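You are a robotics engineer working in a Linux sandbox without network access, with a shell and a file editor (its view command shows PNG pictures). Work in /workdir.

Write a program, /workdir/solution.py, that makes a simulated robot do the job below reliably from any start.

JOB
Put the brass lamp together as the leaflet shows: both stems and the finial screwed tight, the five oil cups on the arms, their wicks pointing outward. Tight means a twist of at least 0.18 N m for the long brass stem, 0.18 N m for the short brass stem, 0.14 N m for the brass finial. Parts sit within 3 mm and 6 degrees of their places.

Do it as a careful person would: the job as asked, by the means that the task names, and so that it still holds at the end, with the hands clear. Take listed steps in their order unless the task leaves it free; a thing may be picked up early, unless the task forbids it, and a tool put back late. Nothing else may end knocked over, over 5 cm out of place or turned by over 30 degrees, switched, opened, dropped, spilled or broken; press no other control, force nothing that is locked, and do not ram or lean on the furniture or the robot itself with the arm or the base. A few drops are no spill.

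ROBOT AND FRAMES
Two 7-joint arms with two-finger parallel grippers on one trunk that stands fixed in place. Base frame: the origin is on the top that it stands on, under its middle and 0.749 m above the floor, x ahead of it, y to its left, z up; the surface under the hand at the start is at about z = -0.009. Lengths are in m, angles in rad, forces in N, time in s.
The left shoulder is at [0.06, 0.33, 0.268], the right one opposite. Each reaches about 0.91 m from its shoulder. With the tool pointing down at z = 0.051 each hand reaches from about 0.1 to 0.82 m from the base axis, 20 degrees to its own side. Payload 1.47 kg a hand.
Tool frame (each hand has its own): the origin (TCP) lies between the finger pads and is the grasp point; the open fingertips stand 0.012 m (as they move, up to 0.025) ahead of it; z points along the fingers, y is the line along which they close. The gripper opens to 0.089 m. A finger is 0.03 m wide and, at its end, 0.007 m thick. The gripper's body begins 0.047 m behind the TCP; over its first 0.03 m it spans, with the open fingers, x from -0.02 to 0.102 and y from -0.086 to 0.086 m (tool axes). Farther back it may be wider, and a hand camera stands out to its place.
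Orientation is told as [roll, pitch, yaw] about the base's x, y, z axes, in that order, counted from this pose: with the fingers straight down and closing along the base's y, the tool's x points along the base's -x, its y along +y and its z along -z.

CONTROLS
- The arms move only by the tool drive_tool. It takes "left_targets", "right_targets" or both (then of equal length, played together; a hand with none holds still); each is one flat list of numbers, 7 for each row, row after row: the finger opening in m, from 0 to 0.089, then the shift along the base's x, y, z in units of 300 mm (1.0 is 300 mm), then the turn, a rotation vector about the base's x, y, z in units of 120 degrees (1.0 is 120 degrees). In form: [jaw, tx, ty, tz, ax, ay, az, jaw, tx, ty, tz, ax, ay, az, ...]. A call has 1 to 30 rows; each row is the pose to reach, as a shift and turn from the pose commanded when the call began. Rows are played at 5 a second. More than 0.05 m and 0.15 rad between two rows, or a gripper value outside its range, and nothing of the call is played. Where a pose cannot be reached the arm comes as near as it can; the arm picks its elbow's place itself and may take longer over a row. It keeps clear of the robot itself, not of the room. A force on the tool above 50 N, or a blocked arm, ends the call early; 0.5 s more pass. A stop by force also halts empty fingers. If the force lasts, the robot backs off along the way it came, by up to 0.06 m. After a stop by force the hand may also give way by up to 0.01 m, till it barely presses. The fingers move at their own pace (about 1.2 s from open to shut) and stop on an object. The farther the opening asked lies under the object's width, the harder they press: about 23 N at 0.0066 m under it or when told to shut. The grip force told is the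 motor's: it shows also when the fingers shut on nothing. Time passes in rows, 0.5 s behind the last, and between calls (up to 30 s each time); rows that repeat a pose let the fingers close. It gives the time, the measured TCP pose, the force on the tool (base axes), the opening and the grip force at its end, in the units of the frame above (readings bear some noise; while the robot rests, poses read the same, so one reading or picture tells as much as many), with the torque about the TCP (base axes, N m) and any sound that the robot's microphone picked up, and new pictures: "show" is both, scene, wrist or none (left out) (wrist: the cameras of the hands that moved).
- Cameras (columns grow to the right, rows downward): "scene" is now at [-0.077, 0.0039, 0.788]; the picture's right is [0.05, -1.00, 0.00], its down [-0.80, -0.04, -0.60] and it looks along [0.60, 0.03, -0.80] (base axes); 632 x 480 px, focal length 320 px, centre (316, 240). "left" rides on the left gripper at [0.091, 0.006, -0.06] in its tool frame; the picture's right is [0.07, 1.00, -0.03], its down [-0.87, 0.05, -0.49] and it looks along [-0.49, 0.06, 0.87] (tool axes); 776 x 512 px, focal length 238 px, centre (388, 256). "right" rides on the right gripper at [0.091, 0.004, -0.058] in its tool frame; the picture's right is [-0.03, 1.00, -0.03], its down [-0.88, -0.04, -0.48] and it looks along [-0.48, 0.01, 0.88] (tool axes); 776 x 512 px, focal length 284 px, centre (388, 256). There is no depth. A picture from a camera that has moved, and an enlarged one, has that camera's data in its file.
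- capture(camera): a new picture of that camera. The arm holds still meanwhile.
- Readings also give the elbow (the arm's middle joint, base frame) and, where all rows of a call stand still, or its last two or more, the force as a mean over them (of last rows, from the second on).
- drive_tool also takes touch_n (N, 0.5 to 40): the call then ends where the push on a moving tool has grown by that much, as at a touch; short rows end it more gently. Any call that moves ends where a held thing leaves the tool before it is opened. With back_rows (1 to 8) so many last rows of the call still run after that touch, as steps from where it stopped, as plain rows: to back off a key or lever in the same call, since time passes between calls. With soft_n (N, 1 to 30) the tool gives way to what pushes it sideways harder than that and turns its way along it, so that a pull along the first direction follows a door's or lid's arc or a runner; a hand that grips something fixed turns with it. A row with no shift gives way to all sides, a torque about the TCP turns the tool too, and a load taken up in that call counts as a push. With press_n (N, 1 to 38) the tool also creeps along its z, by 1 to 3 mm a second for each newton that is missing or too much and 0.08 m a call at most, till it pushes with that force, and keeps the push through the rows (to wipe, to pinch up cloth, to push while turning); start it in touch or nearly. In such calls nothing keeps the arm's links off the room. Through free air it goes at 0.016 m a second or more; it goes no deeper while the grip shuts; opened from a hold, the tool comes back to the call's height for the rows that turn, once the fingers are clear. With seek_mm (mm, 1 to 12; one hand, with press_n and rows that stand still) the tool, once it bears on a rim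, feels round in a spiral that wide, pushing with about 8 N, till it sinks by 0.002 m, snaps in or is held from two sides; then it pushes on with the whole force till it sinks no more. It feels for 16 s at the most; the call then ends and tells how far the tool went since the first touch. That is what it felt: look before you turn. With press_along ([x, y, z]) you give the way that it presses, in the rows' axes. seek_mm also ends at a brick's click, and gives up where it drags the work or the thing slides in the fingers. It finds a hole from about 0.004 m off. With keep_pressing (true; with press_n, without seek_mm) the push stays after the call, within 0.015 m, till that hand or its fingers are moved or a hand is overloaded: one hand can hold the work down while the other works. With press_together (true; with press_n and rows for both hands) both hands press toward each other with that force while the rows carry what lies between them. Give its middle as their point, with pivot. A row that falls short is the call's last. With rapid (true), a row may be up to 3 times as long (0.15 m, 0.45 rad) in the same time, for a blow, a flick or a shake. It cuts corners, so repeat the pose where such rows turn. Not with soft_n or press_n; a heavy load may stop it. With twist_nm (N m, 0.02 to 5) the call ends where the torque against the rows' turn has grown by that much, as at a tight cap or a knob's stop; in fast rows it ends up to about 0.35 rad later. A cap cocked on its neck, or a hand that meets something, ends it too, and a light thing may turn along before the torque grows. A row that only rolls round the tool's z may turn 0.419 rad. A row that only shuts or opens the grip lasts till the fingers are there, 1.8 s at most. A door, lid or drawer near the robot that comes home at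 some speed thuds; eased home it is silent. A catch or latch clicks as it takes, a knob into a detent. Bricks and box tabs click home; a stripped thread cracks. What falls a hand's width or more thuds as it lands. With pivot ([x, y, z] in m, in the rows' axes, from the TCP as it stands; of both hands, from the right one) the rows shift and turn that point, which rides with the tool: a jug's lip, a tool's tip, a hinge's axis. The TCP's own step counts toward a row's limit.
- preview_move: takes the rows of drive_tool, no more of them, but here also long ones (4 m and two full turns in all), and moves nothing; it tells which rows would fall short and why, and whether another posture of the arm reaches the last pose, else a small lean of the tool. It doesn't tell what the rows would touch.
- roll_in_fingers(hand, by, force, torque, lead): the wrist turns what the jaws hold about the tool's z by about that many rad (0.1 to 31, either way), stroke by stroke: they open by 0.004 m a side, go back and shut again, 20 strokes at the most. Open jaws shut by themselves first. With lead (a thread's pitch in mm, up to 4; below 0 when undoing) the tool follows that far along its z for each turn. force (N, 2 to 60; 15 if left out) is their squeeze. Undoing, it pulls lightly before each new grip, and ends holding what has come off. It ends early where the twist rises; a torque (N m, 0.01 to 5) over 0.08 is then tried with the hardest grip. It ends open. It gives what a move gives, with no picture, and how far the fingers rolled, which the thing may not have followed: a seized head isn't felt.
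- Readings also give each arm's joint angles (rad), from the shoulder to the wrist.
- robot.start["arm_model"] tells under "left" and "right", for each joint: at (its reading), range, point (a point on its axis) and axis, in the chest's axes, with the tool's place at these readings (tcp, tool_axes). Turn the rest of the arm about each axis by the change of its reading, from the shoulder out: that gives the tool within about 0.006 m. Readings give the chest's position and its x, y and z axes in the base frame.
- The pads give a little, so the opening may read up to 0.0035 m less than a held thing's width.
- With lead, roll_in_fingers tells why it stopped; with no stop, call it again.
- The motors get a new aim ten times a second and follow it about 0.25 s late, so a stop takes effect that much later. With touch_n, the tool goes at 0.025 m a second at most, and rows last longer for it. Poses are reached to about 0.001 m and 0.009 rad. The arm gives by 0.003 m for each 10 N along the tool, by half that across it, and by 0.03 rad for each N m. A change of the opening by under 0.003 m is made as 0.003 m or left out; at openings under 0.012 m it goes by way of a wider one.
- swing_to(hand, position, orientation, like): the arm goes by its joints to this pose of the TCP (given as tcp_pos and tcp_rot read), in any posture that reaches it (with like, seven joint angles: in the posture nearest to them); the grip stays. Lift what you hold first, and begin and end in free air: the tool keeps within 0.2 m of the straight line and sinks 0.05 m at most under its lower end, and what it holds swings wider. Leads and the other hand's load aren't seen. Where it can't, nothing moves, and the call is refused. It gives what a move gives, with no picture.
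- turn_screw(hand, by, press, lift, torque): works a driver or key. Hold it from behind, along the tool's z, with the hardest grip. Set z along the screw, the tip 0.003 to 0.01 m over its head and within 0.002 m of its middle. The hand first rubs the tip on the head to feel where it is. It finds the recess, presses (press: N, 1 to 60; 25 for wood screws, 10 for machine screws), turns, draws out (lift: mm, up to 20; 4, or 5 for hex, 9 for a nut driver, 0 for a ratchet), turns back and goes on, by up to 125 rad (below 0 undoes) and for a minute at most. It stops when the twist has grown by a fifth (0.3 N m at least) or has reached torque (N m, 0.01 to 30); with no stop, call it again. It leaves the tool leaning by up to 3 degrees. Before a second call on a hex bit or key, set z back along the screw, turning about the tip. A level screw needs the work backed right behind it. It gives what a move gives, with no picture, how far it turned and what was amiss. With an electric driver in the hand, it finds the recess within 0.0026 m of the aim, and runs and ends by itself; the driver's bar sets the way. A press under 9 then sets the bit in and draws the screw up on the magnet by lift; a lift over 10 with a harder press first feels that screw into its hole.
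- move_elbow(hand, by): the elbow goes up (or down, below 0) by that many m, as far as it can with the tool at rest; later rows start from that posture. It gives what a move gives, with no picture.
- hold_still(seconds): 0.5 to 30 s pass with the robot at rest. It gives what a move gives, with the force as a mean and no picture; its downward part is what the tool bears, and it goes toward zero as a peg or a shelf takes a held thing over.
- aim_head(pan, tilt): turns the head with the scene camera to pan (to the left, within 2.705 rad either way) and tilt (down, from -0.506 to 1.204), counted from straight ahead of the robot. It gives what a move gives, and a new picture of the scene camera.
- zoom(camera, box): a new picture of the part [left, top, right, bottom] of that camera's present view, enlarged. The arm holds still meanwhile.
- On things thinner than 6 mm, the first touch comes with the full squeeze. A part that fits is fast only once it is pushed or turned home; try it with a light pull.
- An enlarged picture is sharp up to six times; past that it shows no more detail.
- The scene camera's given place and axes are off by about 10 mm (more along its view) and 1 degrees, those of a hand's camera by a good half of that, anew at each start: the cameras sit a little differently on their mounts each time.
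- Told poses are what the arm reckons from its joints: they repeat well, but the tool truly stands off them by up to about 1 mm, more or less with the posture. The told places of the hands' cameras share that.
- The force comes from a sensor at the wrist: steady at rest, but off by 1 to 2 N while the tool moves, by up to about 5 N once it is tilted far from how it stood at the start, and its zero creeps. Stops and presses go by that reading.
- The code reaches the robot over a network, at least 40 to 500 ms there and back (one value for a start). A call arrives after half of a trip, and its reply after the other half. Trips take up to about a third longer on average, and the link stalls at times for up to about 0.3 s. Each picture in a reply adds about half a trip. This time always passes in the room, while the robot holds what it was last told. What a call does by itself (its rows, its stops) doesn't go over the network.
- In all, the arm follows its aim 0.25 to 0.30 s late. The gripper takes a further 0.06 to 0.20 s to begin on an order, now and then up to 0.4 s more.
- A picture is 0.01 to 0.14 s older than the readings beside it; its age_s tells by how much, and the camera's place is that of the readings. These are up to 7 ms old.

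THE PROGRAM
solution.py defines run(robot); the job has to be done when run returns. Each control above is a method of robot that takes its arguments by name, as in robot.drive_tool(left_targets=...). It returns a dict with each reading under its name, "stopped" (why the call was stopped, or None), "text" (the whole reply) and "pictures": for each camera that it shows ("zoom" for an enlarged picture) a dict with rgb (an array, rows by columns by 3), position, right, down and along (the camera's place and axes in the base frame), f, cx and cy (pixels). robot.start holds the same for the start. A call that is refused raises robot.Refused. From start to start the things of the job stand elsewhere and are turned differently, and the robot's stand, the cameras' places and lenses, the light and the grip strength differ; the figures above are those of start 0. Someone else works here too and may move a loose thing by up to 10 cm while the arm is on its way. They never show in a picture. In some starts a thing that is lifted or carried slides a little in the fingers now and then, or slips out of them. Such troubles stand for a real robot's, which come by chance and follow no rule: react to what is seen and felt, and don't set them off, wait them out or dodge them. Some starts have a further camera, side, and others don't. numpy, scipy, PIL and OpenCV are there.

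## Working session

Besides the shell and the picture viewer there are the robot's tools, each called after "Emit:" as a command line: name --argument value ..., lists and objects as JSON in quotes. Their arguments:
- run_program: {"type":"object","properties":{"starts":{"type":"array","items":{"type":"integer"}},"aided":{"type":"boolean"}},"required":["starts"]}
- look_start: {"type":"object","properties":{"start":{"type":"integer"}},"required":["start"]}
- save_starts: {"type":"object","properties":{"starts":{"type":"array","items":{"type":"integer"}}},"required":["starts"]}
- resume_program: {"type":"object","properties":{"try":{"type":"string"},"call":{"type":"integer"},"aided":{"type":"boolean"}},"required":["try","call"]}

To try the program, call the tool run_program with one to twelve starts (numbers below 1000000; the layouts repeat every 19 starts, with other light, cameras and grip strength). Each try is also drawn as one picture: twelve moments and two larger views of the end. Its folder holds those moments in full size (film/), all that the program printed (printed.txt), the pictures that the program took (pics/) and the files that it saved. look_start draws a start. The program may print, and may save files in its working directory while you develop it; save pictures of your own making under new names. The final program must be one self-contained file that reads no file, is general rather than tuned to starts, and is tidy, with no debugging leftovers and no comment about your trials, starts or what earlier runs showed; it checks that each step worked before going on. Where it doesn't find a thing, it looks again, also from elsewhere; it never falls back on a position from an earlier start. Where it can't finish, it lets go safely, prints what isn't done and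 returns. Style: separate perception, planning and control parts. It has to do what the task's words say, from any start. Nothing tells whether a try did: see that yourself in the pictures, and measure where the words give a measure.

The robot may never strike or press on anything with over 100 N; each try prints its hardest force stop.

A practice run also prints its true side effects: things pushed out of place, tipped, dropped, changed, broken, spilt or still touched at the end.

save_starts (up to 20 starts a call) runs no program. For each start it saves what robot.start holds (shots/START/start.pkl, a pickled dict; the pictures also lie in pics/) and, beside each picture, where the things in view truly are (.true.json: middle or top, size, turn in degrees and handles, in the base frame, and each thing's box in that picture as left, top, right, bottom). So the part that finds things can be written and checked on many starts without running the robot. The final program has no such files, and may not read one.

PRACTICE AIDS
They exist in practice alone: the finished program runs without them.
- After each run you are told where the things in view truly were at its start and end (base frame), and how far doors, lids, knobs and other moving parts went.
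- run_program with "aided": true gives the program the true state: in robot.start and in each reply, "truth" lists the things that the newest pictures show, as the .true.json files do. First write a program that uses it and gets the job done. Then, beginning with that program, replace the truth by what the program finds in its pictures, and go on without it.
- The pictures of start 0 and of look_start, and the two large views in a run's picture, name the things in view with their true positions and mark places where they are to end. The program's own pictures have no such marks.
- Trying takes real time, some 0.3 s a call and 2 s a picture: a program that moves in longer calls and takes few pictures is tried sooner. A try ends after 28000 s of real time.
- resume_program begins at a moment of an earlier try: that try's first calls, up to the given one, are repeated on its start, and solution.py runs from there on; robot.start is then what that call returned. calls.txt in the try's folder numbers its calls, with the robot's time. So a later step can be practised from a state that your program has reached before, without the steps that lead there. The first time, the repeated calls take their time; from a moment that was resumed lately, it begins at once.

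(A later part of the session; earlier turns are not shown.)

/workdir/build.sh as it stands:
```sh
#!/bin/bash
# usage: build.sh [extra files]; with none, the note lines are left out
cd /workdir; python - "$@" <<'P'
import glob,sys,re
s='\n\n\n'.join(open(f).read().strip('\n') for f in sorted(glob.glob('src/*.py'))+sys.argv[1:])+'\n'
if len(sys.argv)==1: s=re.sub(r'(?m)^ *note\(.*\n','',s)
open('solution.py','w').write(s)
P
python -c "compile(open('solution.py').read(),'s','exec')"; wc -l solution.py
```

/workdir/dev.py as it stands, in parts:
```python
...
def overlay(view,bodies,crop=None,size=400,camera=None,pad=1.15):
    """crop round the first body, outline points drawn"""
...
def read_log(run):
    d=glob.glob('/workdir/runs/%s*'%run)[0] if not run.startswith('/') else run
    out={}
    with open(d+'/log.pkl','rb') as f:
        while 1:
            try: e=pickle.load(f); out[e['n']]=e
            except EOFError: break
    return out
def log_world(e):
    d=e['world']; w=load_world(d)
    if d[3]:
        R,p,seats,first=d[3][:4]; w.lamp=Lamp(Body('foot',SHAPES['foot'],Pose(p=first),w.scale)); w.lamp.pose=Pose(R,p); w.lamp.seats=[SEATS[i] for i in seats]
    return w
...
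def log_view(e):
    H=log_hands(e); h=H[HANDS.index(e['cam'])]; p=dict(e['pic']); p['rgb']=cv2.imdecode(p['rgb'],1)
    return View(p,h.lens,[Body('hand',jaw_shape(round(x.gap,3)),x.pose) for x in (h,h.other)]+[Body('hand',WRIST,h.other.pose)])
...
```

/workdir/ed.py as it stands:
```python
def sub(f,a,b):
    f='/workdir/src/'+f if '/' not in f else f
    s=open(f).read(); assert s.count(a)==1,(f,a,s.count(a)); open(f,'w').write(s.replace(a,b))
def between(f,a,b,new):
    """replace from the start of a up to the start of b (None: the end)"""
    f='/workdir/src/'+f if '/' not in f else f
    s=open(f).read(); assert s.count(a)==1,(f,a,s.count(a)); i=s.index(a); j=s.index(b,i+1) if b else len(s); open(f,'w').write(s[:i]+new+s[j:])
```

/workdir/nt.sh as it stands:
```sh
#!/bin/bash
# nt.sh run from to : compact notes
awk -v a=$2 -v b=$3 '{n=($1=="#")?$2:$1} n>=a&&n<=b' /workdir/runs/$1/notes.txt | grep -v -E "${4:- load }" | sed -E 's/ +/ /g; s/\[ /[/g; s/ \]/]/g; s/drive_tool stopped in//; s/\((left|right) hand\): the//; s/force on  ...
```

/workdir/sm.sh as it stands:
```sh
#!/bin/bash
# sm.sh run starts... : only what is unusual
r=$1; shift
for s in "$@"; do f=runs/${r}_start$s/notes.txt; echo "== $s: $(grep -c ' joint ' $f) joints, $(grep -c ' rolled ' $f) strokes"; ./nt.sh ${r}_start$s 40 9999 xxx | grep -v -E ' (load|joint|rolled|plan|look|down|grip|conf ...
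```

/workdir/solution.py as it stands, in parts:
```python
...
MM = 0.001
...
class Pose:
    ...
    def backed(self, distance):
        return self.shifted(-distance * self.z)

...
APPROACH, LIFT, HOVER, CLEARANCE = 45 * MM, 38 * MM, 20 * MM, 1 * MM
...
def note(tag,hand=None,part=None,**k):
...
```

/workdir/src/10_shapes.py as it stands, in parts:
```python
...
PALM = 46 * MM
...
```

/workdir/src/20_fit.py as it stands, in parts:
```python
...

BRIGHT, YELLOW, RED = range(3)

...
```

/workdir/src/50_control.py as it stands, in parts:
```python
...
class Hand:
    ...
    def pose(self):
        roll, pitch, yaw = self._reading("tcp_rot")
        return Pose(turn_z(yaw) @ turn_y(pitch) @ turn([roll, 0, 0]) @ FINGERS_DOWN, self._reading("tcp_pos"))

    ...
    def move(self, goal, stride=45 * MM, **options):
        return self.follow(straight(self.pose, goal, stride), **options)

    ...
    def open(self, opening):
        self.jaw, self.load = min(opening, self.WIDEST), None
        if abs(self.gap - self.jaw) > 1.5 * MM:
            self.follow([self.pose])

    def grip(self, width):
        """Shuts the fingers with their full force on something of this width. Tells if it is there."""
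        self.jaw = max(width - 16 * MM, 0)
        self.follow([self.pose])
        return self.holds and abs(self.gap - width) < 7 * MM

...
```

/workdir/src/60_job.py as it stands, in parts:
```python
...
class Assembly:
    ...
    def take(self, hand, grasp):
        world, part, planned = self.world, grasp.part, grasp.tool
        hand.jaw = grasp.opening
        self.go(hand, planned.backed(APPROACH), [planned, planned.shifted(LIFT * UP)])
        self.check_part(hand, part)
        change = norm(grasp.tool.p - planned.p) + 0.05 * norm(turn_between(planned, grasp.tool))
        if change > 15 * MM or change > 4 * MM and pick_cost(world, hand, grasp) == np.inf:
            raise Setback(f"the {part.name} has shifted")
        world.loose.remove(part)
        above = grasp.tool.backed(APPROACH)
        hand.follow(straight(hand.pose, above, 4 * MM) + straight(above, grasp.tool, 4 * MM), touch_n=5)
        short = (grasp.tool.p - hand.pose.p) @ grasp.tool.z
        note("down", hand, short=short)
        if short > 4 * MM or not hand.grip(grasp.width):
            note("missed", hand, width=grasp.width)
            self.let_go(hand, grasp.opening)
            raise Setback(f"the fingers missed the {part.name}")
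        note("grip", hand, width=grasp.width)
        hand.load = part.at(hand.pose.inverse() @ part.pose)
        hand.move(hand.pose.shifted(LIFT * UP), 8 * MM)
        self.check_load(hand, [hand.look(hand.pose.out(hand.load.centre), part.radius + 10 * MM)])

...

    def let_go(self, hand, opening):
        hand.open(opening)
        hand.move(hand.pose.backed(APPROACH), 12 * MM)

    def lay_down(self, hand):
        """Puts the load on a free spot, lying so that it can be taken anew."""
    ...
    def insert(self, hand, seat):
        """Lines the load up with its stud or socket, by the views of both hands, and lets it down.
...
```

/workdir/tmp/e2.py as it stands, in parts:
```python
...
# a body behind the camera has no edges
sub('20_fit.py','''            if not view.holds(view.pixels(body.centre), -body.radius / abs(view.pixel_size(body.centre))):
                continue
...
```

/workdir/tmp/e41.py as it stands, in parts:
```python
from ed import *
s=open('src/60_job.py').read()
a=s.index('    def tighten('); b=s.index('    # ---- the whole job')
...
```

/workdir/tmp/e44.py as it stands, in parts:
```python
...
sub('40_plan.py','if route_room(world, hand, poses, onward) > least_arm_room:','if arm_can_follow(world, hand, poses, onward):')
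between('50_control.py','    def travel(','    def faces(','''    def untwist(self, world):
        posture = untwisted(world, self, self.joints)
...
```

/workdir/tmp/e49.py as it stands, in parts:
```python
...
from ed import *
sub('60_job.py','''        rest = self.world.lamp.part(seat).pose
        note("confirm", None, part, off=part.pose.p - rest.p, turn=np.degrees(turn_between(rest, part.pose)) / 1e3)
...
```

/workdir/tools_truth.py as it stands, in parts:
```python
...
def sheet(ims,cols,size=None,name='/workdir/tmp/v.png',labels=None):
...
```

Emit:
run_program --starts '[120,121,122,123,124,125,126,127,128,129]' --aided true

```text
start 120: the program ran to its end; ended at 1031 s after 570 calls; force stops 0; side effects: none; picture: runs/034_start120/film.png
truly, at the start (base frame, m): brass lamp foot middle [0.501, 0.027, 0.035], turned -64.0 degrees; brass drip dish middle [0.486, -0.285, 0.011], turned 120.0 degrees; brass collar middle [0.633, -0.291, 0.008], turned 176.0 degrees; brass arm wheel middle [0.554, 0.424, 0.011], turned 39.0 degrees; brass oil cup middle [0.686, 0.231, 0.021], turned -92.0 degrees; brass oil cup middle [0.625, 0.26, 0.021], turned -82.0 degrees; brass oil cup middle [0.573, 0.216, 0.021], turned -82.0 degrees; brass oil cup middle [0.512, 0.261, 0.021], turned -61.0 degrees; brass oil cup middle [0.409, 0.272, 0.012], turned 28.0 degrees; long brass stem middle [0.431, -0.096, 0.013], turned 33.0 degrees; short brass stem middle [0.576, -0.216, 0.015], turned -95.0 degrees; brass finial middle [0.632, -0.202, 0.014], turned 120.0 degrees; brass lamp leaflet middle [0.25, 0.01, 0.129], turned 91.0 degrees; red stem tray middle [0.548, -0.249, 0.005], turned 103.0 degrees; red cup tray middle [0.56, 0.314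, 0.007], turned 98.0 degrees
truly, at the end (base frame, m): brass lamp foot middle [0.5, 0.027, 0.035], turned -65.0 degrees; brass drip dish middle [0.501, 0.027, 0.05], turned 119.0 degrees; brass collar middle [0.501, 0.027, 0.132], turned -8.0 degrees; brass arm wheel middle [0.503, 0.033, 0.196], turned -21.0 degrees; brass oil cup middle [0.447, 0.071, 0.208], turned 141.0 degrees; brass oil cup middle [0.443, -0.011, 0.208], turned -148.0 degrees; brass oil cup middle [0.519, -0.04, 0.208], turned -75.0 degrees; brass oil cup middle [0.525, 0.091, 0.208], turned 69.0 degrees; brass oil cup middle [0.57, 0.023, 0.208], turned -4.0 degrees; long brass stem middle [0.5, 0.027, 0.106], turned -83.0 degrees; short brass stem middle [0.5, 0.027, 0.178], turned 51.0 degrees; brass finial middle [0.5, 0.027, 0.235], turned -160.0 degrees; red cup tray middle [0.56, 0.314, 0.007], turned 98.0 degrees; red stem tray middle [0.548, -0.249, 0.005], turned 103.0 degrees; teal t-shirt middle [0.314, 0.591, 0.029], its own corners (two of the hem, then the upper outer ends) [[0.31, 0.67, -0.002], [0.318, 0.598, -0.002], [0.215, 0.542, -0.002], [0.391, 0.645, -0.002]], the middle of its top edge [0.291, 0.507, 0.002], 20% lying open
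The lamp is put together.

start 121: the program ran to its end; ended at 856 s after 518 calls; force stops 0; side effects: none; picture: runs/034_start121/film.png
truly, at the start (base frame, m): brass lamp foot middle [0.584, 0.039, 0.027], turned 93.0 degrees; brass drip dish middle [0.464, -0.284, 0.006], turned -54.0 degrees; brass collar middle [0.578, -0.292, 0.003], turned -6.0 degrees; brass arm wheel middle [0.541, 0.398, 0.006], turned 131.0 degrees; brass oil cup middle [0.642, 0.223, 0.014], turned -84.0 degrees; brass oil cup middle [0.588, 0.251, 0.014], turned -84.0 degrees; brass oil cup middle [0.54, 0.212, 0.014], turned -84.0 degrees; brass oil cup middle [0.485, 0.241, 0.014], turned -84.0 degrees; brass oil cup middle [0.404, 0.225, 0.006], turned 144.0 degrees; long brass stem middle [0.382, -0.083, 0.007], turned -17.0 degrees; short brass stem middle [0.535, -0.175, 0.009], turned 26.0 degrees; brass finial middle [0.592, -0.067, 0.004], turned 32.0 degrees; brass lamp leaflet middle [0.192, -0.063, 0.125], turned 92.0 degrees; red cup tray middle [0.531, 0.303, 0.002], turned 96.0 degrees; red stem tray middle [0.519, -0.264, 0.0], turned 87.0 degrees; teal t-shirt middle [0.246, 0.559, 0.024], its own corners (two of the hem, then the upper outer ends) [[0.239, 0.638, -0.006], [0.25, 0.567, -0.006], [0.149, 0.508, -0.006], [0.321, 0.616, -0.006]], the middle of its top edge [0.225, 0.475, -0.003], 20% lying open
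truly, at the end (base frame, m): brass lamp foot middle [0.583, 0.038, 0.027], turned 60.0 degrees; brass drip dish middle [0.582, 0.038, 0.041], turned 93.0 degrees; brass collar middle [0.583, 0.038, 0.115], turned -71.0 degrees; brass arm wheel middle [0.578, 0.035, 0.173], turned 117.0 degrees; brass oil cup middle [0.538, 0.082, 0.185], turned 134.0 degrees; brass oil cup middle [0.527, 0.01, 0.185], turned -153.0 degrees; brass oil cup middle [0.592, -0.024, 0.185], turned -81.0 degrees; brass oil cup middle [0.611, 0.093, 0.185], turned 63.0 degrees; brass oil cup middle [0.644, 0.028, 0.185], turned -9.0 degrees; long brass stem middle [0.583, 0.038, 0.092], turned 149.0 degrees; short brass stem middle [0.583, 0.038, 0.157], turned 144.0 degrees; brass finial middle [0.583, 0.038, 0.208], turned 175.0 degrees; red cup tray middle [0.53, 0.303, 0.002], turned 96.0 degrees; red stem tray middle [0.519, -0.264, 0.0], turned 87.0 degrees; teal t-shirt middle [0.246, 0.559, 0.024], its own corners (two of the hem, then the upper outer ends) [[0.239, 0.638, -0.006], [0.25, 0.567, -0.006], [0.149, 0.508, -0.006], [0.321, 0.616, -0.006]], the middle of its top edge [0.225, 0.475, -0.003], 20% lying open
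The lamp is put together.

start 122: the program ran to its end; ended at 1046 s after 561 calls; force stops 0; side effects: none; picture: runs/034_start122/film.png
truly, at the start (base frame, m): brass lamp foot middle [0.528, 0.134, 0.031], turned -43.0 degrees; brass drip dish middle [0.528, -0.255, 0.008], turned 74.0 degrees; brass collar middle [0.68, -0.214, 0.005], turned 58.0 degrees; brass arm wheel middle [0.444, 0.45, 0.007], turned -160.0 degrees; brass oil cup middle [0.618, 0.359, 0.017], turned -71.0 degrees; brass oil cup middle [0.553, 0.375, 0.017], turned -88.0 degrees; brass oil cup middle [0.514, 0.323, 0.017], turned -71.0 degrees; brass oil cup middle [0.449, 0.339, 0.017], turned -71.0 degrees; brass oil cup middle [0.357, 0.379, 0.013], turned -59.0 degrees; long brass stem middle [0.491, -0.003, 0.009], turned -132.0 degrees; short brass stem middle [0.518, -0.02, 0.007], turned -74.0 degrees; brass finial middle [0.4, -0.055, 0.006], turned 17.0 degrees; brass lamp leaflet middle [0.218, 0.022, 0.126], turned 91.0 degrees; red cup tray middle [0.482, 0.415, 0.004], turned 109.0 degrees; teal t-shirt middle [0.217, 0.618, 0.025], its own corners (two of the hem, then the upper outer ends) [[0.203, 0.696, -0.005], [0.22, 0.625, -0.005], [0.125, 0.558, -0.006], [0.287, 0.681, -0.006]], the middle of its top edge [0.205, 0.532, -0.002], 20% lying open; red stem tray middle [0.583, -0.19, 0.001], turned 103.0 degrees
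truly, at the end (base frame, m): brass lamp foot middle [0.527, 0.134, 0.031], turned -44.0 degrees; brass drip dish middle [0.526, 0.134, 0.046], turned 74.0 degrees; brass collar middle [0.526, 0.134, 0.125], turned 55.0 degrees; brass arm wheel middle [0.521, 0.133, 0.188], turned 102.0 degrees; brass oil cup middle [0.493, 0.193, 0.2], turned 120.0 degrees; brass oil cup middle [0.572, 0.185, 0.2], turned 48.0 degrees; brass oil cup middle [0.52, 0.067, 0.2], turned -96.0 degrees; brass oil cup middle [0.461, 0.121, 0.2], turned -168.0 degrees; brass oil cup middle [0.589, 0.107, 0.2], turned -23.0 degrees; long brass stem middle [0.527, 0.134, 0.1], turned 60.0 degrees; short brass stem middle [0.527, 0.134, 0.171], turned 7.0 degrees; brass finial middle [0.527, 0.134, 0.226], turned 144.0 degrees; red cup tray middle [0.482, 0.415, 0.004], turned 109.0 degrees; red stem tray middle [0.583, -0.189, 0.001], turned 103.0 degrees
The lamp is put together.

start 123: the program ran to its end; ended at 1080 s after 633 calls; force stops 0; side effects: none; picture: runs/034_start123/film.png
truly, at the start (base frame, m): brass lamp foot middle [0.623, -0.008, 0.029], turned 91.0 degrees; brass drip dish middle [0.501, -0.355, 0.008], turned 21.0 degrees; brass collar middle [0.653, -0.332, 0.005], turned -120.0 degrees; brass arm wheel middle [0.631, 0.298, 0.007], turned -131.0 degrees; brass oil cup middle [0.693, 0.152, 0.016], turned -104.0 degrees; brass oil cup middle [0.65, 0.197, 0.016], turned -104.0 degrees; brass oil cup middle [0.592, 0.176, 0.016], turned -104.0 degrees; brass oil cup middle [0.549, 0.222, 0.016], turned -104.0 degrees; brass oil cup middle [0.465, 0.253, 0.004], turned 8.0 degrees; long brass stem middle [0.615, -0.127, 0.009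], turned 68.0 degrees; short brass stem middle [0.588, -0.206, 0.011], turned 13.0 degrees; brass finial middle [0.465, -0.103, 0.006], turned -51.0 degrees; red cup tray middle [0.613, 0.265, 0.004], turned 76.0 degrees; brass lamp leaflet middle [0.245, 0.055, 0.127], turned 96.0 degrees; red stem tray middle [0.565, -0.303, 0.001], turned 90.0 degrees; teal t-shirt middle [0.326, 0.554, 0.026], its own corners (two of the hem, then the upper outer ends) [[0.322, 0.633, -0.004], [0.33, 0.561, -0.004], [0.226, 0.506, -0.005], [0.403, 0.607, -0.005]], the middle of its top edge [0.301, 0.47, -0.001], 20% lying open
truly, at the end (base frame, m): brass lamp foot middle [0.604, 0.006, 0.029], turned 69.0 degrees; brass drip dish middle [0.604, 0.006, 0.044], turned -4.0 degrees; brass collar middle [0.605, 0.006, 0.118], turned -94.0 degrees; brass arm wheel middle [0.605, 0.0, 0.177], turned -175.0 degrees; brass oil cup middle [0.666, -0.009, 0.189], turned -12.0 degrees; brass oil cup middle [0.563, 0.053, 0.189], turned 131.0 degrees; brass oil cup middle [0.637, 0.06, 0.189], turned 59.0 degrees; brass oil cup middle [0.61, -0.057, 0.189], turned -84.0 degrees; brass oil cup middle [0.547, -0.02, 0.189], turned -154.0 degrees; long brass stem middle [0.604, 0.006, 0.095], turned -166.0 degrees; short brass stem middle [0.604, 0.006, 0.161], turned -15.0 degrees; brass finial middle [0.604, 0.006, 0.213], turned 94.0 degrees; red stem tray middle [0.565, -0.302, 0.001], turned 90.0 degrees; red cup tray middle [0.613, 0.265, 0.004], turned 76.0 degrees; teal t-shirt middle [0.326, 0.554, 0.026], its own corners (two of the hem, then the upper outer ends) [[0.322, 0.633, -0.004], [0.33, 0.561, -0.004], [0.226, 0.506, -0.005], [0.403, 0.607, -0.005]], the middle of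 its top edge [0.301, 0.47, -0.001], 20% lying open; brass lamp leaflet middle [0.245, 0.055, 0.127], turned 96.0 degrees
Setback: there was no way to take the cup.
The lamp is put together.

start 124: the program ran to its end; ended at 869 s after 485 calls; force stops 0; side effects: none; picture: runs/034_start124/film.png
truly, at the start (base frame, m): brass lamp foot middle [0.572, 0.023, 0.037], turned -28.0 degrees; brass drip dish middle [0.374, -0.331, 0.013], turned 59.0 degrees; brass collar middle [0.51, -0.376, 0.01], turned -21.0 degrees; brass arm wheel middle [0.533, 0.334, 0.012], turned -8.0 degrees; brass oil cup middle [0.66, 0.218, 0.023], turned -71.0 degrees; brass oil cup middle [0.594, 0.234, 0.023], turned -71.0 degrees; brass oil cup middle [0.553, 0.18, 0.023], turned -71.0 degrees; brass oil cup middle [0.487, 0.197, 0.023], turned -71.0 degrees; brass oil cup middle [0.362, 0.254, 0.01], turned 6.0 degrees; long brass stem middle [0.479, -0.103, 0.015], turned -120.0 degrees; short brass stem middle [0.545, -0.238, 0.042], turned -138.0 degrees; brass finial middle [0.485, -0.3, 0.016], turned -123.0 degrees; red cup tray middle [0.52, 0.275, 0.009], turned 109.0 degrees; brass lamp leaflet middle [0.199, 0.05, 0.131], turned 84.0 degrees; red stem tray middle [0.459, -0.297, 0.007], turned 76.0 degrees
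truly, at the end (base frame, m): brass lamp foot middle [0.572, 0.022, 0.037], turned -30.0 degrees; brass drip dish middle [0.572, 0.022, 0.052], turned 0.0 degrees; brass collar middle [0.572, 0.022, 0.134], turned -22.0 degrees; brass arm wheel middle [0.574, 0.027, 0.198], turned -23.0 degrees; brass oil cup middle [0.587, -0.046, 0.21], turned -77.0 degrees; brass oil cup middle [0.52, 0.067, 0.21], turned 139.0 degrees; brass oil cup middle [0.512, -0.014, 0.21], turned -149.0 degrees; brass oil cup middle [0.599, 0.084, 0.21], turned 67.0 degrees; brass oil cup middle [0.64, 0.015, 0.21], turned -3.0 degrees; long brass stem middle [0.572, 0.022, 0.108], turned -135.0 degrees; short brass stem middle [0.572, 0.022, 0.18], turned -142.0 degrees; brass finial middle [0.572, 0.022, 0.237], turned 158.0 degrees; red stem tray middle [0.459, -0.297, 0.007], turned 76.0 degrees; red cup tray middle [0.52, 0.275, 0.009], turned 109.0 degrees; teal t-shirt middle [0.312, 0.583, 0.031], its own corners (two of the hem, then the upper outer ends) [[0.316, 0.662, 0.0], [0.317, 0.59, 0.0], [0.21, 0.544, 0.0], [0.394, 0.63, 0.0]], the middle of its top edge [0.282, 0.502, 0.004], 20% lying open
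The lamp is put together.

start 125: the program ran to its end; ended at 1037 s after 519 calls; force stops 0; side effects: none; picture: runs/034_start125/film.png
truly, at the start (base frame, m): brass lamp foot middle [0.574, 0.096, 0.035], turned 124.0 degrees; brass drip dish middle [0.528, -0.299, 0.011], turned -74.0 degrees; brass collar middle [0.629, -0.24, 0.008], turned 92.0 degrees; brass arm wheel middle [0.485, 0.504, 0.01], turned -19.0 degrees; brass oil cup middle [0.59, 0.222, 0.021], turned -105.0 degrees; brass oil cup middle [0.545, 0.272, 0.021], turned -105.0 degrees; brass oil cup middle [0.48, 0.251, 0.021], turned -105.0 degrees; brass oil cup middle [0.435, 0.301, 0.021], turned -105.0 degrees; brass oil cup middle [0.337, 0.287, 0.018], turned 77.0 degrees; long brass stem middle [0.644, -0.18, 0.017], turned 130.0 degrees; short brass stem middle [0.611, -0.051, 0.011], turned -43.0 degrees; brass finial middle [0.531, -0.016, 0.009], turned 167.0 degrees; brass lamp leaflet middle [0.214, 0.014, 0.129], turned 87.0 degrees; red stem tray middle [0.563, -0.237, 0.005], turned 101.0 degrees; red cup tray middle [0.506, 0.347, 0.007], turned 75.0 degrees
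truly, at the end (base frame, m): brass lamp foot middle [0.573, 0.095, 0.035], turned 117.0 degrees; brass drip dish middle [0.573, 0.095, 0.05], turned 97.0 degrees; brass collar middle [0.573, 0.095, 0.132], turned 86.0 degrees; brass arm wheel middle [0.567, 0.095, 0.196], turned 83.0 degrees; brass oil cup middle [0.634, 0.128, 0.208], turned 28.0 degrees; brass oil cup middle [0.504, 0.103, 0.208], turned 172.0 degrees; brass oil cup middle [0.544, 0.032, 0.208], turned -116.0 degrees; brass oil cup middle [0.623, 0.047, 0.208], turned -44.0 degrees; brass oil cup middle [0.561, 0.162, 0.208], turned 100.0 degrees; long brass stem middle [0.573, 0.095, 0.106], turned -168.0 degrees; short brass stem middle [0.573, 0.095, 0.178], turned -171.0 degrees; brass finial middle [0.573, 0.095, 0.235], turned 87.0 degrees; red cup tray middle [0.506, 0.348, 0.007], turned 75.0 degrees; red stem tray middle [0.564, -0.237, 0.005], turned 101.0 degrees; teal t-shirt middle [0.228, 0.61, 0.029], its own corners (two of the hem, then the upper outer ends) [[0.217, 0.688, -0.002], [0.231, 0.617, -0.002], [0.134, 0.552, -0.002], [0.3, 0.671, -0.002]], the middle of its top edge [0.213, 0.524, 0.002], 20% lying open
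The lamp is put together.

start 126: the program ran to its end; ended at 1137 s after 591 calls; force stops 0; side effects: none; picture: runs/034_start126/film.png
truly, at the start (base frame, m): brass lamp foot middle [0.465, -0.039, 0.032], turned 167.0 degrees; brass drip dish middle [0.413, -0.438, 0.008], turned 137.0 degrees; brass collar middle [0.561, -0.423, 0.005], turned 34.0 degrees; brass arm wheel middle [0.477, 0.256, 0.007], turned 5.0 degrees; brass oil cup middle [0.577, 0.1, 0.017], turned -103.0 degrees; brass oil cup middle [0.526, 0.143, 0.017], turned -97.0 degrees; brass oil cup middle [0.466, 0.113, 0.017], turned -95.0 degrees; brass oil cup middle [0.415, 0.156, 0.017], turned -97.0 degrees; brass oil cup middle [0.361, 0.298, 0.006], turned 128.0 degrees; long brass stem middle [0.556, -0.188, 0.039], turned -129.0 degrees; short brass stem middle [0.395, -0.159, 0.007], turned 101.0 degrees; brass finial middle [0.515, -0.378, 0.01], turned -178.0 degrees; red cup tray middle [0.478, 0.211, 0.004], turned 83.0 degrees; brass lamp leaflet middle [0.172, 0.001, 0.127], turned 86.0 degrees; red stem tray middle [0.487, -0.377, 0.002], turned 86.0 degrees
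truly, at the end (base frame, m): brass lamp foot middle [0.464, -0.038, 0.032], turned 164.0 degrees; brass drip dish middle [0.464, -0.038, 0.047], turned -43.0 degrees; brass collar middle [0.464, -0.038, 0.127], turned -174.0 degrees; brass arm wheel middle [0.467, -0.032, 0.19], turned -24.0 degrees; brass oil cup middle [0.414, 0.008, 0.202], turned 137.0 degrees; brass oil cup middle [0.406, -0.071, 0.202], turned -150.0 degrees; brass oil cup middle [0.478, -0.104, 0.202], turned -78.0 degrees; brass oil cup middle [0.492, 0.024, 0.202], turned 66.0 degrees; brass oil cup middle [0.531, -0.045, 0.202], turned -6.0 degrees; long brass stem middle [0.464, -0.038, 0.102], turned 0.0 degrees; short brass stem middle [0.464, -0.038, 0.173], turned 74.0 degrees; brass finial middle [0.464, -0.038, 0.228], turned 67.0 degrees; red stem tray middle [0.487, -0.377, 0.002], turned 86.0 degrees; red cup tray middle [0.478, 0.211, 0.004], turned 83.0 degrees; teal t-shirt middle [0.251, 0.503, 0.026], its own corners (two of the hem, then the upper outer ends) [[0.249, 0.582, -0.005], [0.255, 0.51, -0.005], [0.151, 0.457, -0.005], [0.33, 0.555, -0.005]], the middle of its top edge [0.226, 0.42, -0.001], 20% lying open
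The lamp is put together.

start 127: the program ran to its end; ended at 852 s after 517 calls; force stops 0; side effects: none; picture: runs/034_start127/film.png
truly, at the start (base frame, m): brass lamp foot middle [0.596, 0.091, 0.033], turned 73.0 degrees; brass drip dish middle [0.491, -0.263, 0.009], turned -61.0 degrees; brass collar middle [0.658, -0.276, 0.006], turned -59.0 degrees; brass arm wheel middle [0.571, 0.367, 0.008], turned 30.0 degrees; brass oil cup middle [0.704, 0.264, 0.019], turned -75.0 degrees; brass oil cup middle [0.639, 0.285, 0.019], turned -75.0 degrees; brass oil cup middle [0.594, 0.234, 0.019], turned -75.0 degrees; brass oil cup middle [0.529, 0.255, 0.019], turned -75.0 degrees; brass oil cup middle [0.455, 0.35, 0.008], turned -63.0 degrees; long brass stem middle [0.458, -0.037, 0.011], turned -11.0 degrees; short brass stem middle [0.651, -0.205, 0.013], turned 165.0 degrees; brass finial middle [0.591, -0.029, 0.008], turned 17.0 degrees; red cup tray middle [0.568, 0.33, 0.005], turned 105.0 degrees; brass lamp leaflet middle [0.253, -0.014, 0.128], turned 94.0 degrees; teal t-shirt middle [0.323, 0.634, 0.027], its own corners (two of the hem, then the upper outer ends) [[0.319, 0.713, -0.004], [0.327, 0.641, -0.004], [0.225, 0.585, -0.004], [0.4, 0.688, -0.004]], the middle of its top edge [0.301, 0.55, 0.0], 20% lying open; red stem tray middle [0.569, -0.224, 0.003], turned 86.0 degrees
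truly, at the end (base frame, m): brass lamp foot middle [0.593, 0.088, 0.033], turned 61.0 degrees; brass drip dish middle [0.594, 0.088, 0.049], turned 102.0 degrees; brass collar middle [0.594, 0.088, 0.13], turned -169.0 degrees; brass arm wheel middle [0.595, 0.094, 0.194], turned -23.0 degrees; brass oil cup middle [0.62, 0.152, 0.207], turned 67.0 degrees; brass oil cup middle [0.534, 0.054, 0.207], turned -150.0 degrees; brass oil cup middle [0.608, 0.021, 0.207], turned -77.0 degrees; brass oil cup middle [0.541, 0.134, 0.207], turned 139.0 degrees; brass oil cup middle [0.662, 0.082, 0.207], turned -5.0 degrees; long brass stem middle [0.593, 0.088, 0.104], turned 119.0 degrees; short brass stem middle [0.593, 0.088, 0.177], turned 137.0 degrees; brass finial middle [0.593, 0.088, 0.233], turned -71.0 degrees; red cup tray middle [0.567, 0.33, 0.005], turned 105.0 degrees; red stem tray middle [0.569, -0.224, 0.003], turned 86.0 degrees; teal t-shirt middle [0.323, 0.634, 0.027], its own corners (two of the hem, then the upper outer ends) [[0.319, 0.713, -0.004], [0.327, 0.641, -0.004], [0.225, 0.585, -0.004], [0.4, 0.688, -0.004]], the middle of its top edge [0.301, 0.55, 0.0], 20% lying open
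The lamp is put together.

start 128: the program ran to its end; ended at 851 s after 548 calls; force stops 0; side effects: none; picture: runs/034_start128/film.png
truly, at the start (base frame, m): brass lamp foot middle [0.634, 0.021, 0.036], turned 128.0 degrees; brass drip dish middle [0.524, -0.38, 0.012], turned -177.0 degrees; brass collar middle [0.654, -0.3, 0.009], turned -77.0 degrees; brass arm wheel middle [0.566, 0.343, 0.011], turned -175.0 degrees; brass oil cup middle [0.707, 0.217, 0.021], turned -85.0 degrees; brass oil cup middle [0.648, 0.249, 0.021], turned -85.0 degrees; brass oil cup middle [0.594, 0.208, 0.021], turned -85.0 degrees; brass oil cup middle [0.535, 0.24, 0.021], turned -85.0 degrees; brass oil cup middle [0.471, 0.339, 0.01], turned -17.0 degrees; long brass stem middle [0.644, -0.243, 0.018], turned 153.0 degrees; short brass stem middle [0.448, -0.138, 0.011], turned 166.0 degrees; brass finial middle [0.592, -0.299, 0.014], turned -121.0 degrees; red cup tray middle [0.586, 0.307, 0.008], turned 95.0 degrees; brass lamp leaflet middle [0.26, 0.074, 0.13], turned 97.0 degrees; teal t-shirt middle [0.352, 0.553, 0.029], its own corners (two of the hem, then the upper outer ends) [[0.35, 0.632, -0.001], [0.356, 0.56, -0.001], [0.252, 0.508, -0.001], [0.431, 0.605, -0.001]], the middle of its top edge [0.326, 0.47, 0.003], 20% lying open; red stem tray middle [0.56, -0.306, 0.005], turned 105.0 degrees
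truly, at the end (base frame, m): brass lamp foot middle [0.627, 0.033, 0.036], turned 131.0 degrees; brass drip dish middle [0.627, 0.033, 0.051], turned -174.0 degrees; brass collar middle [0.628, 0.033, 0.133], turned -81.0 degrees; brass arm wheel middle [0.622, 0.029, 0.197], turned 123.0 degrees; brass oil cup middle [0.645, -0.034, 0.209], turned -74.0 degrees; brass oil cup middle [0.574, 0.076, 0.209], turned 140.0 degrees; brass oil cup middle [0.653, 0.097, 0.209], turned 70.0 degrees; brass oil cup middle [0.569, -0.005, 0.209], turned -147.0 degrees; brass oil cup middle [0.696, 0.028, 0.209], turned -4.0 degrees; long brass stem middle [0.627, 0.033, 0.107], turned 78.0 degrees; short brass stem middle [0.627, 0.033, 0.179], turned 82.0 degrees; brass finial middle [0.627, 0.033, 0.235], turned 43.0 degrees; red stem tray middle [0.565, -0.309, 0.005], turned 103.0 degrees; red cup tray middle [0.586, 0.307, 0.008], turned 95.0 degrees; teal t-shirt middle [0.352, 0.553, 0.029], its own corners (two of the hem, then the upper outer ends) [[0.35, 0.632, -0.001], [0.356, 0.56, -0.001], [0.252, 0.508, -0.001], [0.431, 0.605, -0.001]], the middle of its top edge [0.326, 0.47, 0.003], 20% lying open; brass lamp leaflet middle [0.26, 0.074, 0.13], turned 97.0 degrees
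The lamp is put together.

start 129: the program ran to its end; ended at 1056 s after 543 calls; force stops 0; side effects: none; picture: runs/034_start129/film.png
truly, at the start (base frame, m): brass lamp foot middle [0.529, -0.014, 0.033], turned 81.0 degrees; brass drip dish middle [0.44, -0.356, 0.01], turned 11.0 degrees; brass collar middle [0.594, -0.353, 0.007], turned -76.0 degrees; brass arm wheel middle [0.502, 0.377, 0.01], turned 116.0 degrees; brass oil cup middle [0.656, 0.185, 0.019], turned -82.0 degrees; brass oil cup middle [0.601, 0.22, 0.019], turned -89.0 degrees; brass oil cup middle [0.547, 0.183, 0.019], turned -89.0 degrees; brass oil cup middle [0.492, 0.218, 0.019], turned -89.0 degrees; brass oil cup middle [0.447, 0.148, 0.004], turned 19.0 degrees; long brass stem middle [0.429, -0.127, 0.012], turned -64.0 degrees; short brass stem middle [0.555, -0.269, 0.013], turned -132.0 degrees; brass finial middle [0.601, -0.153, 0.008], turned -20.0 degrees; brass lamp leaflet middle [0.205, -0.007, 0.129], turned 91.0 degrees; red cup tray middle [0.546, 0.279, 0.006], turned 91.0 degrees; red stem tray middle [0.509, -0.334, 0.004], turned 91.0 degrees; teal t-shirt middle [0.301, 0.53, 0.028], its own corners (two of the hem, then the upper outer ends) [[0.301, 0.609, -0.002], [0.305, 0.537, -0.002], [0.2, 0.486, -0.003], [0.381, 0.58, -0.003]], the middle of its top edge [0.274, 0.447, 0.001], 20% lying open
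truly, at the end (base frame, m): brass lamp foot middle [0.529, -0.014, 0.033], turned 80.0 degrees; brass drip dish middle [0.53, -0.014, 0.048], turned 11.0 degrees; brass collar middle [0.529, -0.014, 0.126], turned 101.0 degrees; brass arm wheel middle [0.524, -0.01, 0.188], turned 50.0 degrees; brass oil cup middle [0.554, 0.047, 0.2], turned 68.0 degrees; brass oil cup middle [0.545, -0.078, 0.2], turned -76.0 degrees; brass oil cup middle [0.472, -0.049, 0.2], turned -147.0 degrees; brass oil cup middle [0.478, 0.028, 0.2], turned 140.0 degrees; brass oil cup middle [0.595, -0.019, 0.2], turned -4.0 degrees; long brass stem middle [0.529, -0.014, 0.101], turned -128.0 degrees; short brass stem middle [0.529, -0.014, 0.171], turned 141.0 degrees; brass finial middle [0.529, -0.014, 0.225], turned -106.0 degrees; red stem tray middle [0.509, -0.334, 0.004], turned 91.0 degrees; red cup tray middle [0.546, 0.279, 0.006], turned 91.0 degrees; teal t-shirt middle [0.301, 0.53, 0.028], its own corners (two of the hem, then the upper outer ends) [[0.301, 0.609, -0.002], [0.305, 0.537, -0.002], [0.2, 0.486, -0.003], [0.381, 0.58, -0.003]], the middle of its top edge [0.274, 0.447, 0.001], 20% lying open
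The lamp is put together.
```

```bash
cd /workdir; ./sm.sh 034 120 121 122 123 124 125 126 127 128 129; cat > tw.py <<'E'
import sys,re,glob
for f in sorted(glob.glob('runs/%s_start*/notes.txt'%sys.argv[1])):
    o=[]
    for l in open(f):
        if 'twists' in l:
            t=[round(float(x)*100) for x in re.search(r'twists=\[(.*)\]',l)[1].split()]
            o.append('%d/%d n%d%s'%(sorted(t)[-2],max(t),len(t),' PALM' if 'True' in l else '')); g=re.search(r'g[0-9.]+/(\d+)',l)[1]
    print(f.split('/')[1],g,'N',' | '.join(o))
E
python tw.py 034
```

```text
== 120: 45 joints, 16 strokes
== 121: 38 joints, 15 strokes
== 122: 46 joints, 31 strokes
== 123: 48 joints, 19 strokes
 533 855 nudge l p[566.9 49. 260.3] F[0.4 0.2 0.1] g40.1/0 way=[-27.72 11.48 0.]
 539 874 SETBACK why=there was no way to take the cup
 572 928 survey lacking={}
== 124: 38 joints, 17 strokes
== 125: 41 joints, 17 strokes
== 126: 45 joints, 17 strokes
== 127: 46 joints, 17 strokes
== 128: 53 joints, 16 strokes
== 129: 43 joints, 17 strokes
 363 680 shift l p[584.7 223.1 312.3] F[0.9 0.3 1.1] g87.6/0 kind=cup(40, 1.5)
034_start120 28 N 30/41 n5 | 31/33 n30 | 25/28 n14
034_start121 28 N 29/29 n31 | 28/30 n4 | 25/30 n20
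034_start122 28 N 29/38 n2 | 28/31 n15 | 28/31 n6
034_start123 24 N 28/30 n16 | 28/30 n25 | 24/25 n40
034_start124 25 N 32/36 n3 | 30/34 n3 | 26/29 n9
034_start125 28 N 39/40 n12 | 31/40 n17 | 25/33 n15
034_start126 24 N 32/36 n7 | 24/25 n40 | 33/37 n12 PALM | 23/24 n40
034_start127 28 N 31/33 n2 | 28/28 n11 | 27/30 n6
034_start128 28 N 32/35 n4 | 30/34 n11 | 26/28 n16
034_start129 25 N 29/34 n8 | 28/29 n20 | 25/28 n9
```

```bash
cd /workdir && ./nt.sh 034_start128 30 340 ' (load|joint|rolled|confirm|tight) ' | grep -v twist | cut -c1-150
```

```text
 36 59 survey lacking={}
 36 59 plan r p[460.2 -360.1 320.5] F[-0.1 0.1 0.1] g88.8/0 kind=dish(0, 5) place=[0. 0. 11.]
 42 101 look r p[523.1 -381.3 77.2] F[0.3 0. -0.1] g42.4/0 <dish s0.73 t0.1 T[524 -380 12] t0 y-177 e[0.4 -0.2 -1.3]> moved=[0.31 -0.56 0.]
 43 104 down r p[524.5 -379.8 31.1] F[0.2 -0.1 -0.2] g42.4/0 short=-0.31
 44 105 grip r p[524.4 -379.8 31.1] F[0.4 -0.3 -0.1] g28.8/28 width=28.6
 60 124 drawn r p[627.4 35. 69.7] F[1.7 -4.5 1.4] g28.8/28 shift=[-7.65 18.48 0.]
 64 127 plan r p[625.4 37.8 114.6] F[0.4 0.1 0.1] g38.4/0 kind=long stem(-70, 6) place=[0. 0. 27.]
 68 134 look r p[646.1 -241.9 75.1] F[0.3 0.7 -0.1] g45.2/0 <long stem s0.74 t89.0 T[644 -243 18] t89 y155 e[-0.2 0.4 -2.3]> moved=[0.11 -0.08 0.]
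 69 138 down r p[633.7 -238.9 33.9] F[0.2 -0.8 1.6] g45.2/0 short=1.28
 70 140 grip r p[632.6 -238.3 32.7] F[0.7 0.7 -0.2] g31.6/28 width=31.44
 # 89  row 10  touch
 128 229 plan r p[627.7 33. 134.5] F[0.1 0.2 -0.1] g61.6/0 kind=collar(0, 5.3) place=[0. 0. 7.]
 135 242 look r p[654.4 -298.3 70.2] F[0. 0.8 -0.3] g55.6/0 <collar s0.87 t0.3 T[654 -300 9] t0 y-77 e[0.3 -0.5 -2.2]> moved=[0.51 -0.52 0.01]
 136 246 down r p[654.5 -301.3 25.3] F[0.1 0.2 -0.1] g55.6/0 short=0.18
 137 247 grip r p[654.6 -301.1 26.] F[-0.9 0.5 2.2] g42.4/28 width=41.98
 154 264 plan r p[627.9 31.4 193.7] F[0.4 0.1 -0.5] g51.6/0 kind=short stem(-80, 9) place=[0. 0. 18.]
 157 271 look r p[451.7 -128.5 68.9] F[-0.2 0.3 -0.6] g42.8/0 <short stem s0.71 t92.0 T[448 -138 11] t92 y166 e[1.1 0.5 -2.3]> moved=[0.93 -0.46 0.01]
 158 275 down r p[455.5 -122.7 24.7] F[0.2 0.2 0.] g42.8/0 short=-0.27
 159 276 grip r p[454.9 -122.4 25.5] F[-1.4 0.7 1.7] g28.4/28 width=28.6
 # 174  row 11  touch
 229 378 plan l p[627.4 33.2 199.7] F[-0.6 -0.2 0.] g58.8/0 kind=wheel(0, 9) place=[-3.4 -10.46 12.]
 236 396 look l p[574.1 342.1 72.1] F[-1. -0.3 -0.1] g74.8/0 <wheel s0.77 t0.2 T[566 343 11] t0 y-175> moved=[-0.68 0.2 -0.]
 237 399 down l p[572.5 341.6 26.7] F[-0.7 -0.7 0.4] g74.8/0 short=-0.87
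 238 401 grip l p[572.6 341.6 27.1] F[-0.9 -0.7 0.9] g45.6/28 width=47.15
 255 419 plan r p[515. -188.4 326.] F[-0.1 0. -0.4] g88.4/0 kind=finial(-70, 6) place=[0. 0. 17.]
 262 434 look r p[583.8 -312.3 70.3] F[0. -0.3 -0.4] g40.8/0 <finial s0.70 t97.0 T[590 -298 14] t97 y-179 e[1.3 0.6 -2.3]> moved=[-1.56 1.09 0.01]
 263 437 down r p[592.2 -295. 30.2] F[0.5 -0.7 0.3] g40.8/0 short=0.08
 264 439 grip r p[592.4 -295.2 31.3] F[-1.3 -0.7 3.7] g27.6/28 width=27.18
 # 277  row 9  touch
```

```bash
cd /workdir && cat > tmp/q74.py <<'E'
import sys; sys.path.insert(0,'.')
from dev import *
L=read_log('034_start128'); ims=[]; ns=[]
for n in L:
    if not 255<=n<=275 and n not in (157,161): continue
    e=L[n]; v=log_view(e); w=log_world(e); t=[b for b in w.fixtures if b.name=='tray' and b.pose.p[1]<0]
    ims.append(overlay(v,t+w.loose,crop=False)); ns.append('%d %s'%(n,e['cam']))
sheet(ims[:6],3,(520,343),labels=ns[:6])
E
rm -f tmp/v.png; python tmp/q74.py; sed -n 262,275p runs/034_start128/calls.txt; ./nt.sh 034_start128 262 275 xxx
```

```text
262 434.1 s zoom
263 437.4 s drive_tool
264 438.9 s drive_tool
265 440.5 s drive_tool
266 440.6 s zoom
267 440.8 s zoom
268 444.1 s drive_tool
269 446.5 s drive_tool
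270 447.9 s swing_to
271 450.3 s drive_tool
272 450.8 s zoom
273 450.9 s zoom
274 452.3 s drive_tool
275 452.4 s zoom
 262 434 look r p[583.8 -312.3 70.3] F[0. -0.3 -0.4] g40.8/0 <finial s0.70 t97.0 T[590 -298 14] t97 y-179 e[1.3 0.6 -2.3]> moved=[-1.56 1.09 0.01]
 263 437 down r p[592.2 -295. 30.2] F[0.5 -0.7 0.3] g40.8/0 short=0.08
 264 439 grip r p[592.4 -295.2 31.3] F[-1.3 -0.7 3.7] g27.6/28 width=27.18
 266 440 load r p[591.9 -295.3 68.1] F[0.1 -0.3 -2.5] g27.6/28 <finial s0.82 t97.1 T[590 -298 51] t97 y-178 e[1.5 0.2 -1.2]> moved=[0.68 0.88 -1.1]
 273 450 load r p[609.8 34.6 260.3] F[0.2 -0.7 -1.4] g27.6/28 <finial s0.73 t0.2 T[626 34 266] t0 y-170 e[1.3 1. -1.3]> moved=[0.35 -0.23 -0.26]
 273 450 joint r p[609.8 34.6 260.3] F[0.2 -0.7 -1.4] g27.6/28 <finial s0.73 t0.2 T[626 34 266] t0 y-170 e[1.3 0.8 -1.9]> off=[-1.43 0.84 28.7] turn=[-0.16 0.06 0.]
```

View /workdir/tmp/v.png

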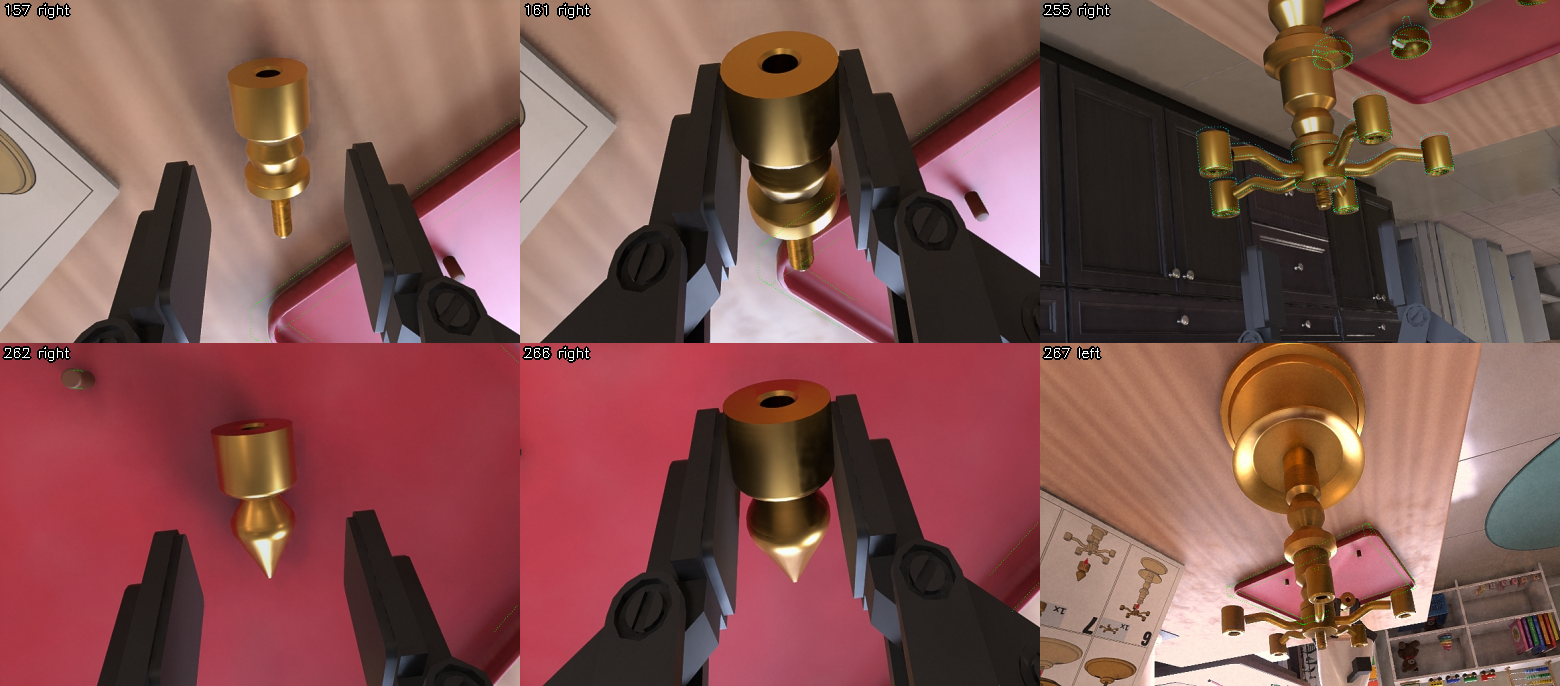

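```bash
cd /workdir && ./build.sh && python - <<'E'
import ast,re,collections
s=open('solution.py').read(); t=ast.parse(s)
words=collections.Counter(n.id if isinstance(n,ast.Name) else n.attr for n in ast.walk(t) if isinstance(n,(ast.Name,ast.Attribute)) and isinstance(n.ctx,ast.Load))
for n in ast.walk(t):
    if isinstance(n,(ast.FunctionDef,ast.ClassDef)):
        if not words[n.name] and not n.name.startswith('__'): print('unused',n.name)
    if isinstance(n,ast.FunctionDef):
        loads={m.id for m in ast.walk(n) if isinstance(m,ast.Name) and isinstance(m.ctx,ast.Load)}
        st={m.id for m in ast.walk(n) if isinstance(m,ast.Name) and isinstance(m.ctx,ast.Store)}|{a.arg for a in n.args.args}
        u=[x for x in st-loads if not x.startswith('_')]
        if u: print(n.name,'unused',u)
for n in t.body:
    if isinstance(n,ast.Assign):
        for m in ast.walk(n):
            if isinstance(m,ast.Name) and isinstance(m.ctx,ast.Store) and not words[m.id]: print('const',m.id)
print(re.findall(r'(?i).*(?:truth|debug|open\(\s*["\']|pickle|start \d).*',s))
E
for f in runs/0{18,19,20,21,22,23,24,28,29,30,34}_start*/notes.txt; do grep -B2 -E "SETBACK.*(slipped|not seen in the fingers|get there)" $f | sed -E 's/ +/ /g' | cut -c1-110 | tail -3 | tr '\n' '|' | sed "s#^#$(echo $f | cut -d/ -f2) #"; echo; done | grep .
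```

```text
2258 solution.py
let_go unused ['self']
const BRIGHT
[]
018_start29  414 667 grip r p[ 481.9 -338.8 32.6] F[-0.7 0.1 0.1] g28.1/25 width=27.19| # 415 drive_tool stopped in row 5 (right hand): the held thing left the tool| 416 668 SETBACK why=the finial has slipped out|
020_start2  147 303 grip r p[ 527.9 -294.3 27.8] F[ 0. -0.4 0.1] g26.7/28 width=26.87| # 148 drive_tool stopped in row 5 (right hand): the held thing left the tool| 149 304 SETBACK why=the short stem has slipped out|
023_start11  223 362 grip l p[477.4 516.4 29.7] F[ 0.2 -0.1 0.8] g46.0/28 width=47.13| # 224 drive_tool stopped in row 4 (left hand): the held thing left the tool| 225 363 SETBACK why=the wheel has slipped out|
024_start4  123 266 load r p[ 577.3 -398.6 65.5] F[ 0.2 -0.4 -1.2] g41.5/28 <collar s0.90 t0.1 T[ 577 -398 48] t0 y-45 e[| # 127 drive_tool heard: thud | stopped in row 9 (right hand): the held thing left the tool| 127 272 SETBACK why=the right hand did not get there: stopped in row 9 (right hand): the h|grep: runs/021_start*/notes.txt: No such file or directory
```

```bash
cd /workdir && if grep -q "def let_go(self, hand" src/60_job.py; then cat > tmp/e50.py <<'E'
import sys; sys.path.insert(0,'.')
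from ed import *
sub('60_job.py','''    def let_go(self, hand, opening):
        hand.open(opening)
        hand.move(hand.pose.backed(APPROACH), 12 * MM)

''','')
s=open('src/60_job.py').read(); open('src/60_job.py','w').write(s.replace('self.let_go(hand, ','hand.let_go('))
sub('50_control.py','''    def grip(self, width):''','''    def let_go(self, opening):
        self.open(opening)
        self.move(self.pose.backed(APPROACH), 12 * MM)

    def grip(self, width):''')
sub('20_fit.py','BRIGHT, YELLOW, RED = range(3)','YELLOW, RED = 1, 2')
E
python tmp/e50.py; fi; ./build.sh; grep -n "let_go" solution.py; grep -c "note(" solution.py; cp solution.py tmp/clean1.py
```

```text
2258 solution.py
1835:    def let_go(self, opening):
1978:            hand.let_go(grasp.opening)
2000:                hand.let_go(hand.gap + 12 * MM)
2099:        hand.let_go(opening)
0
```

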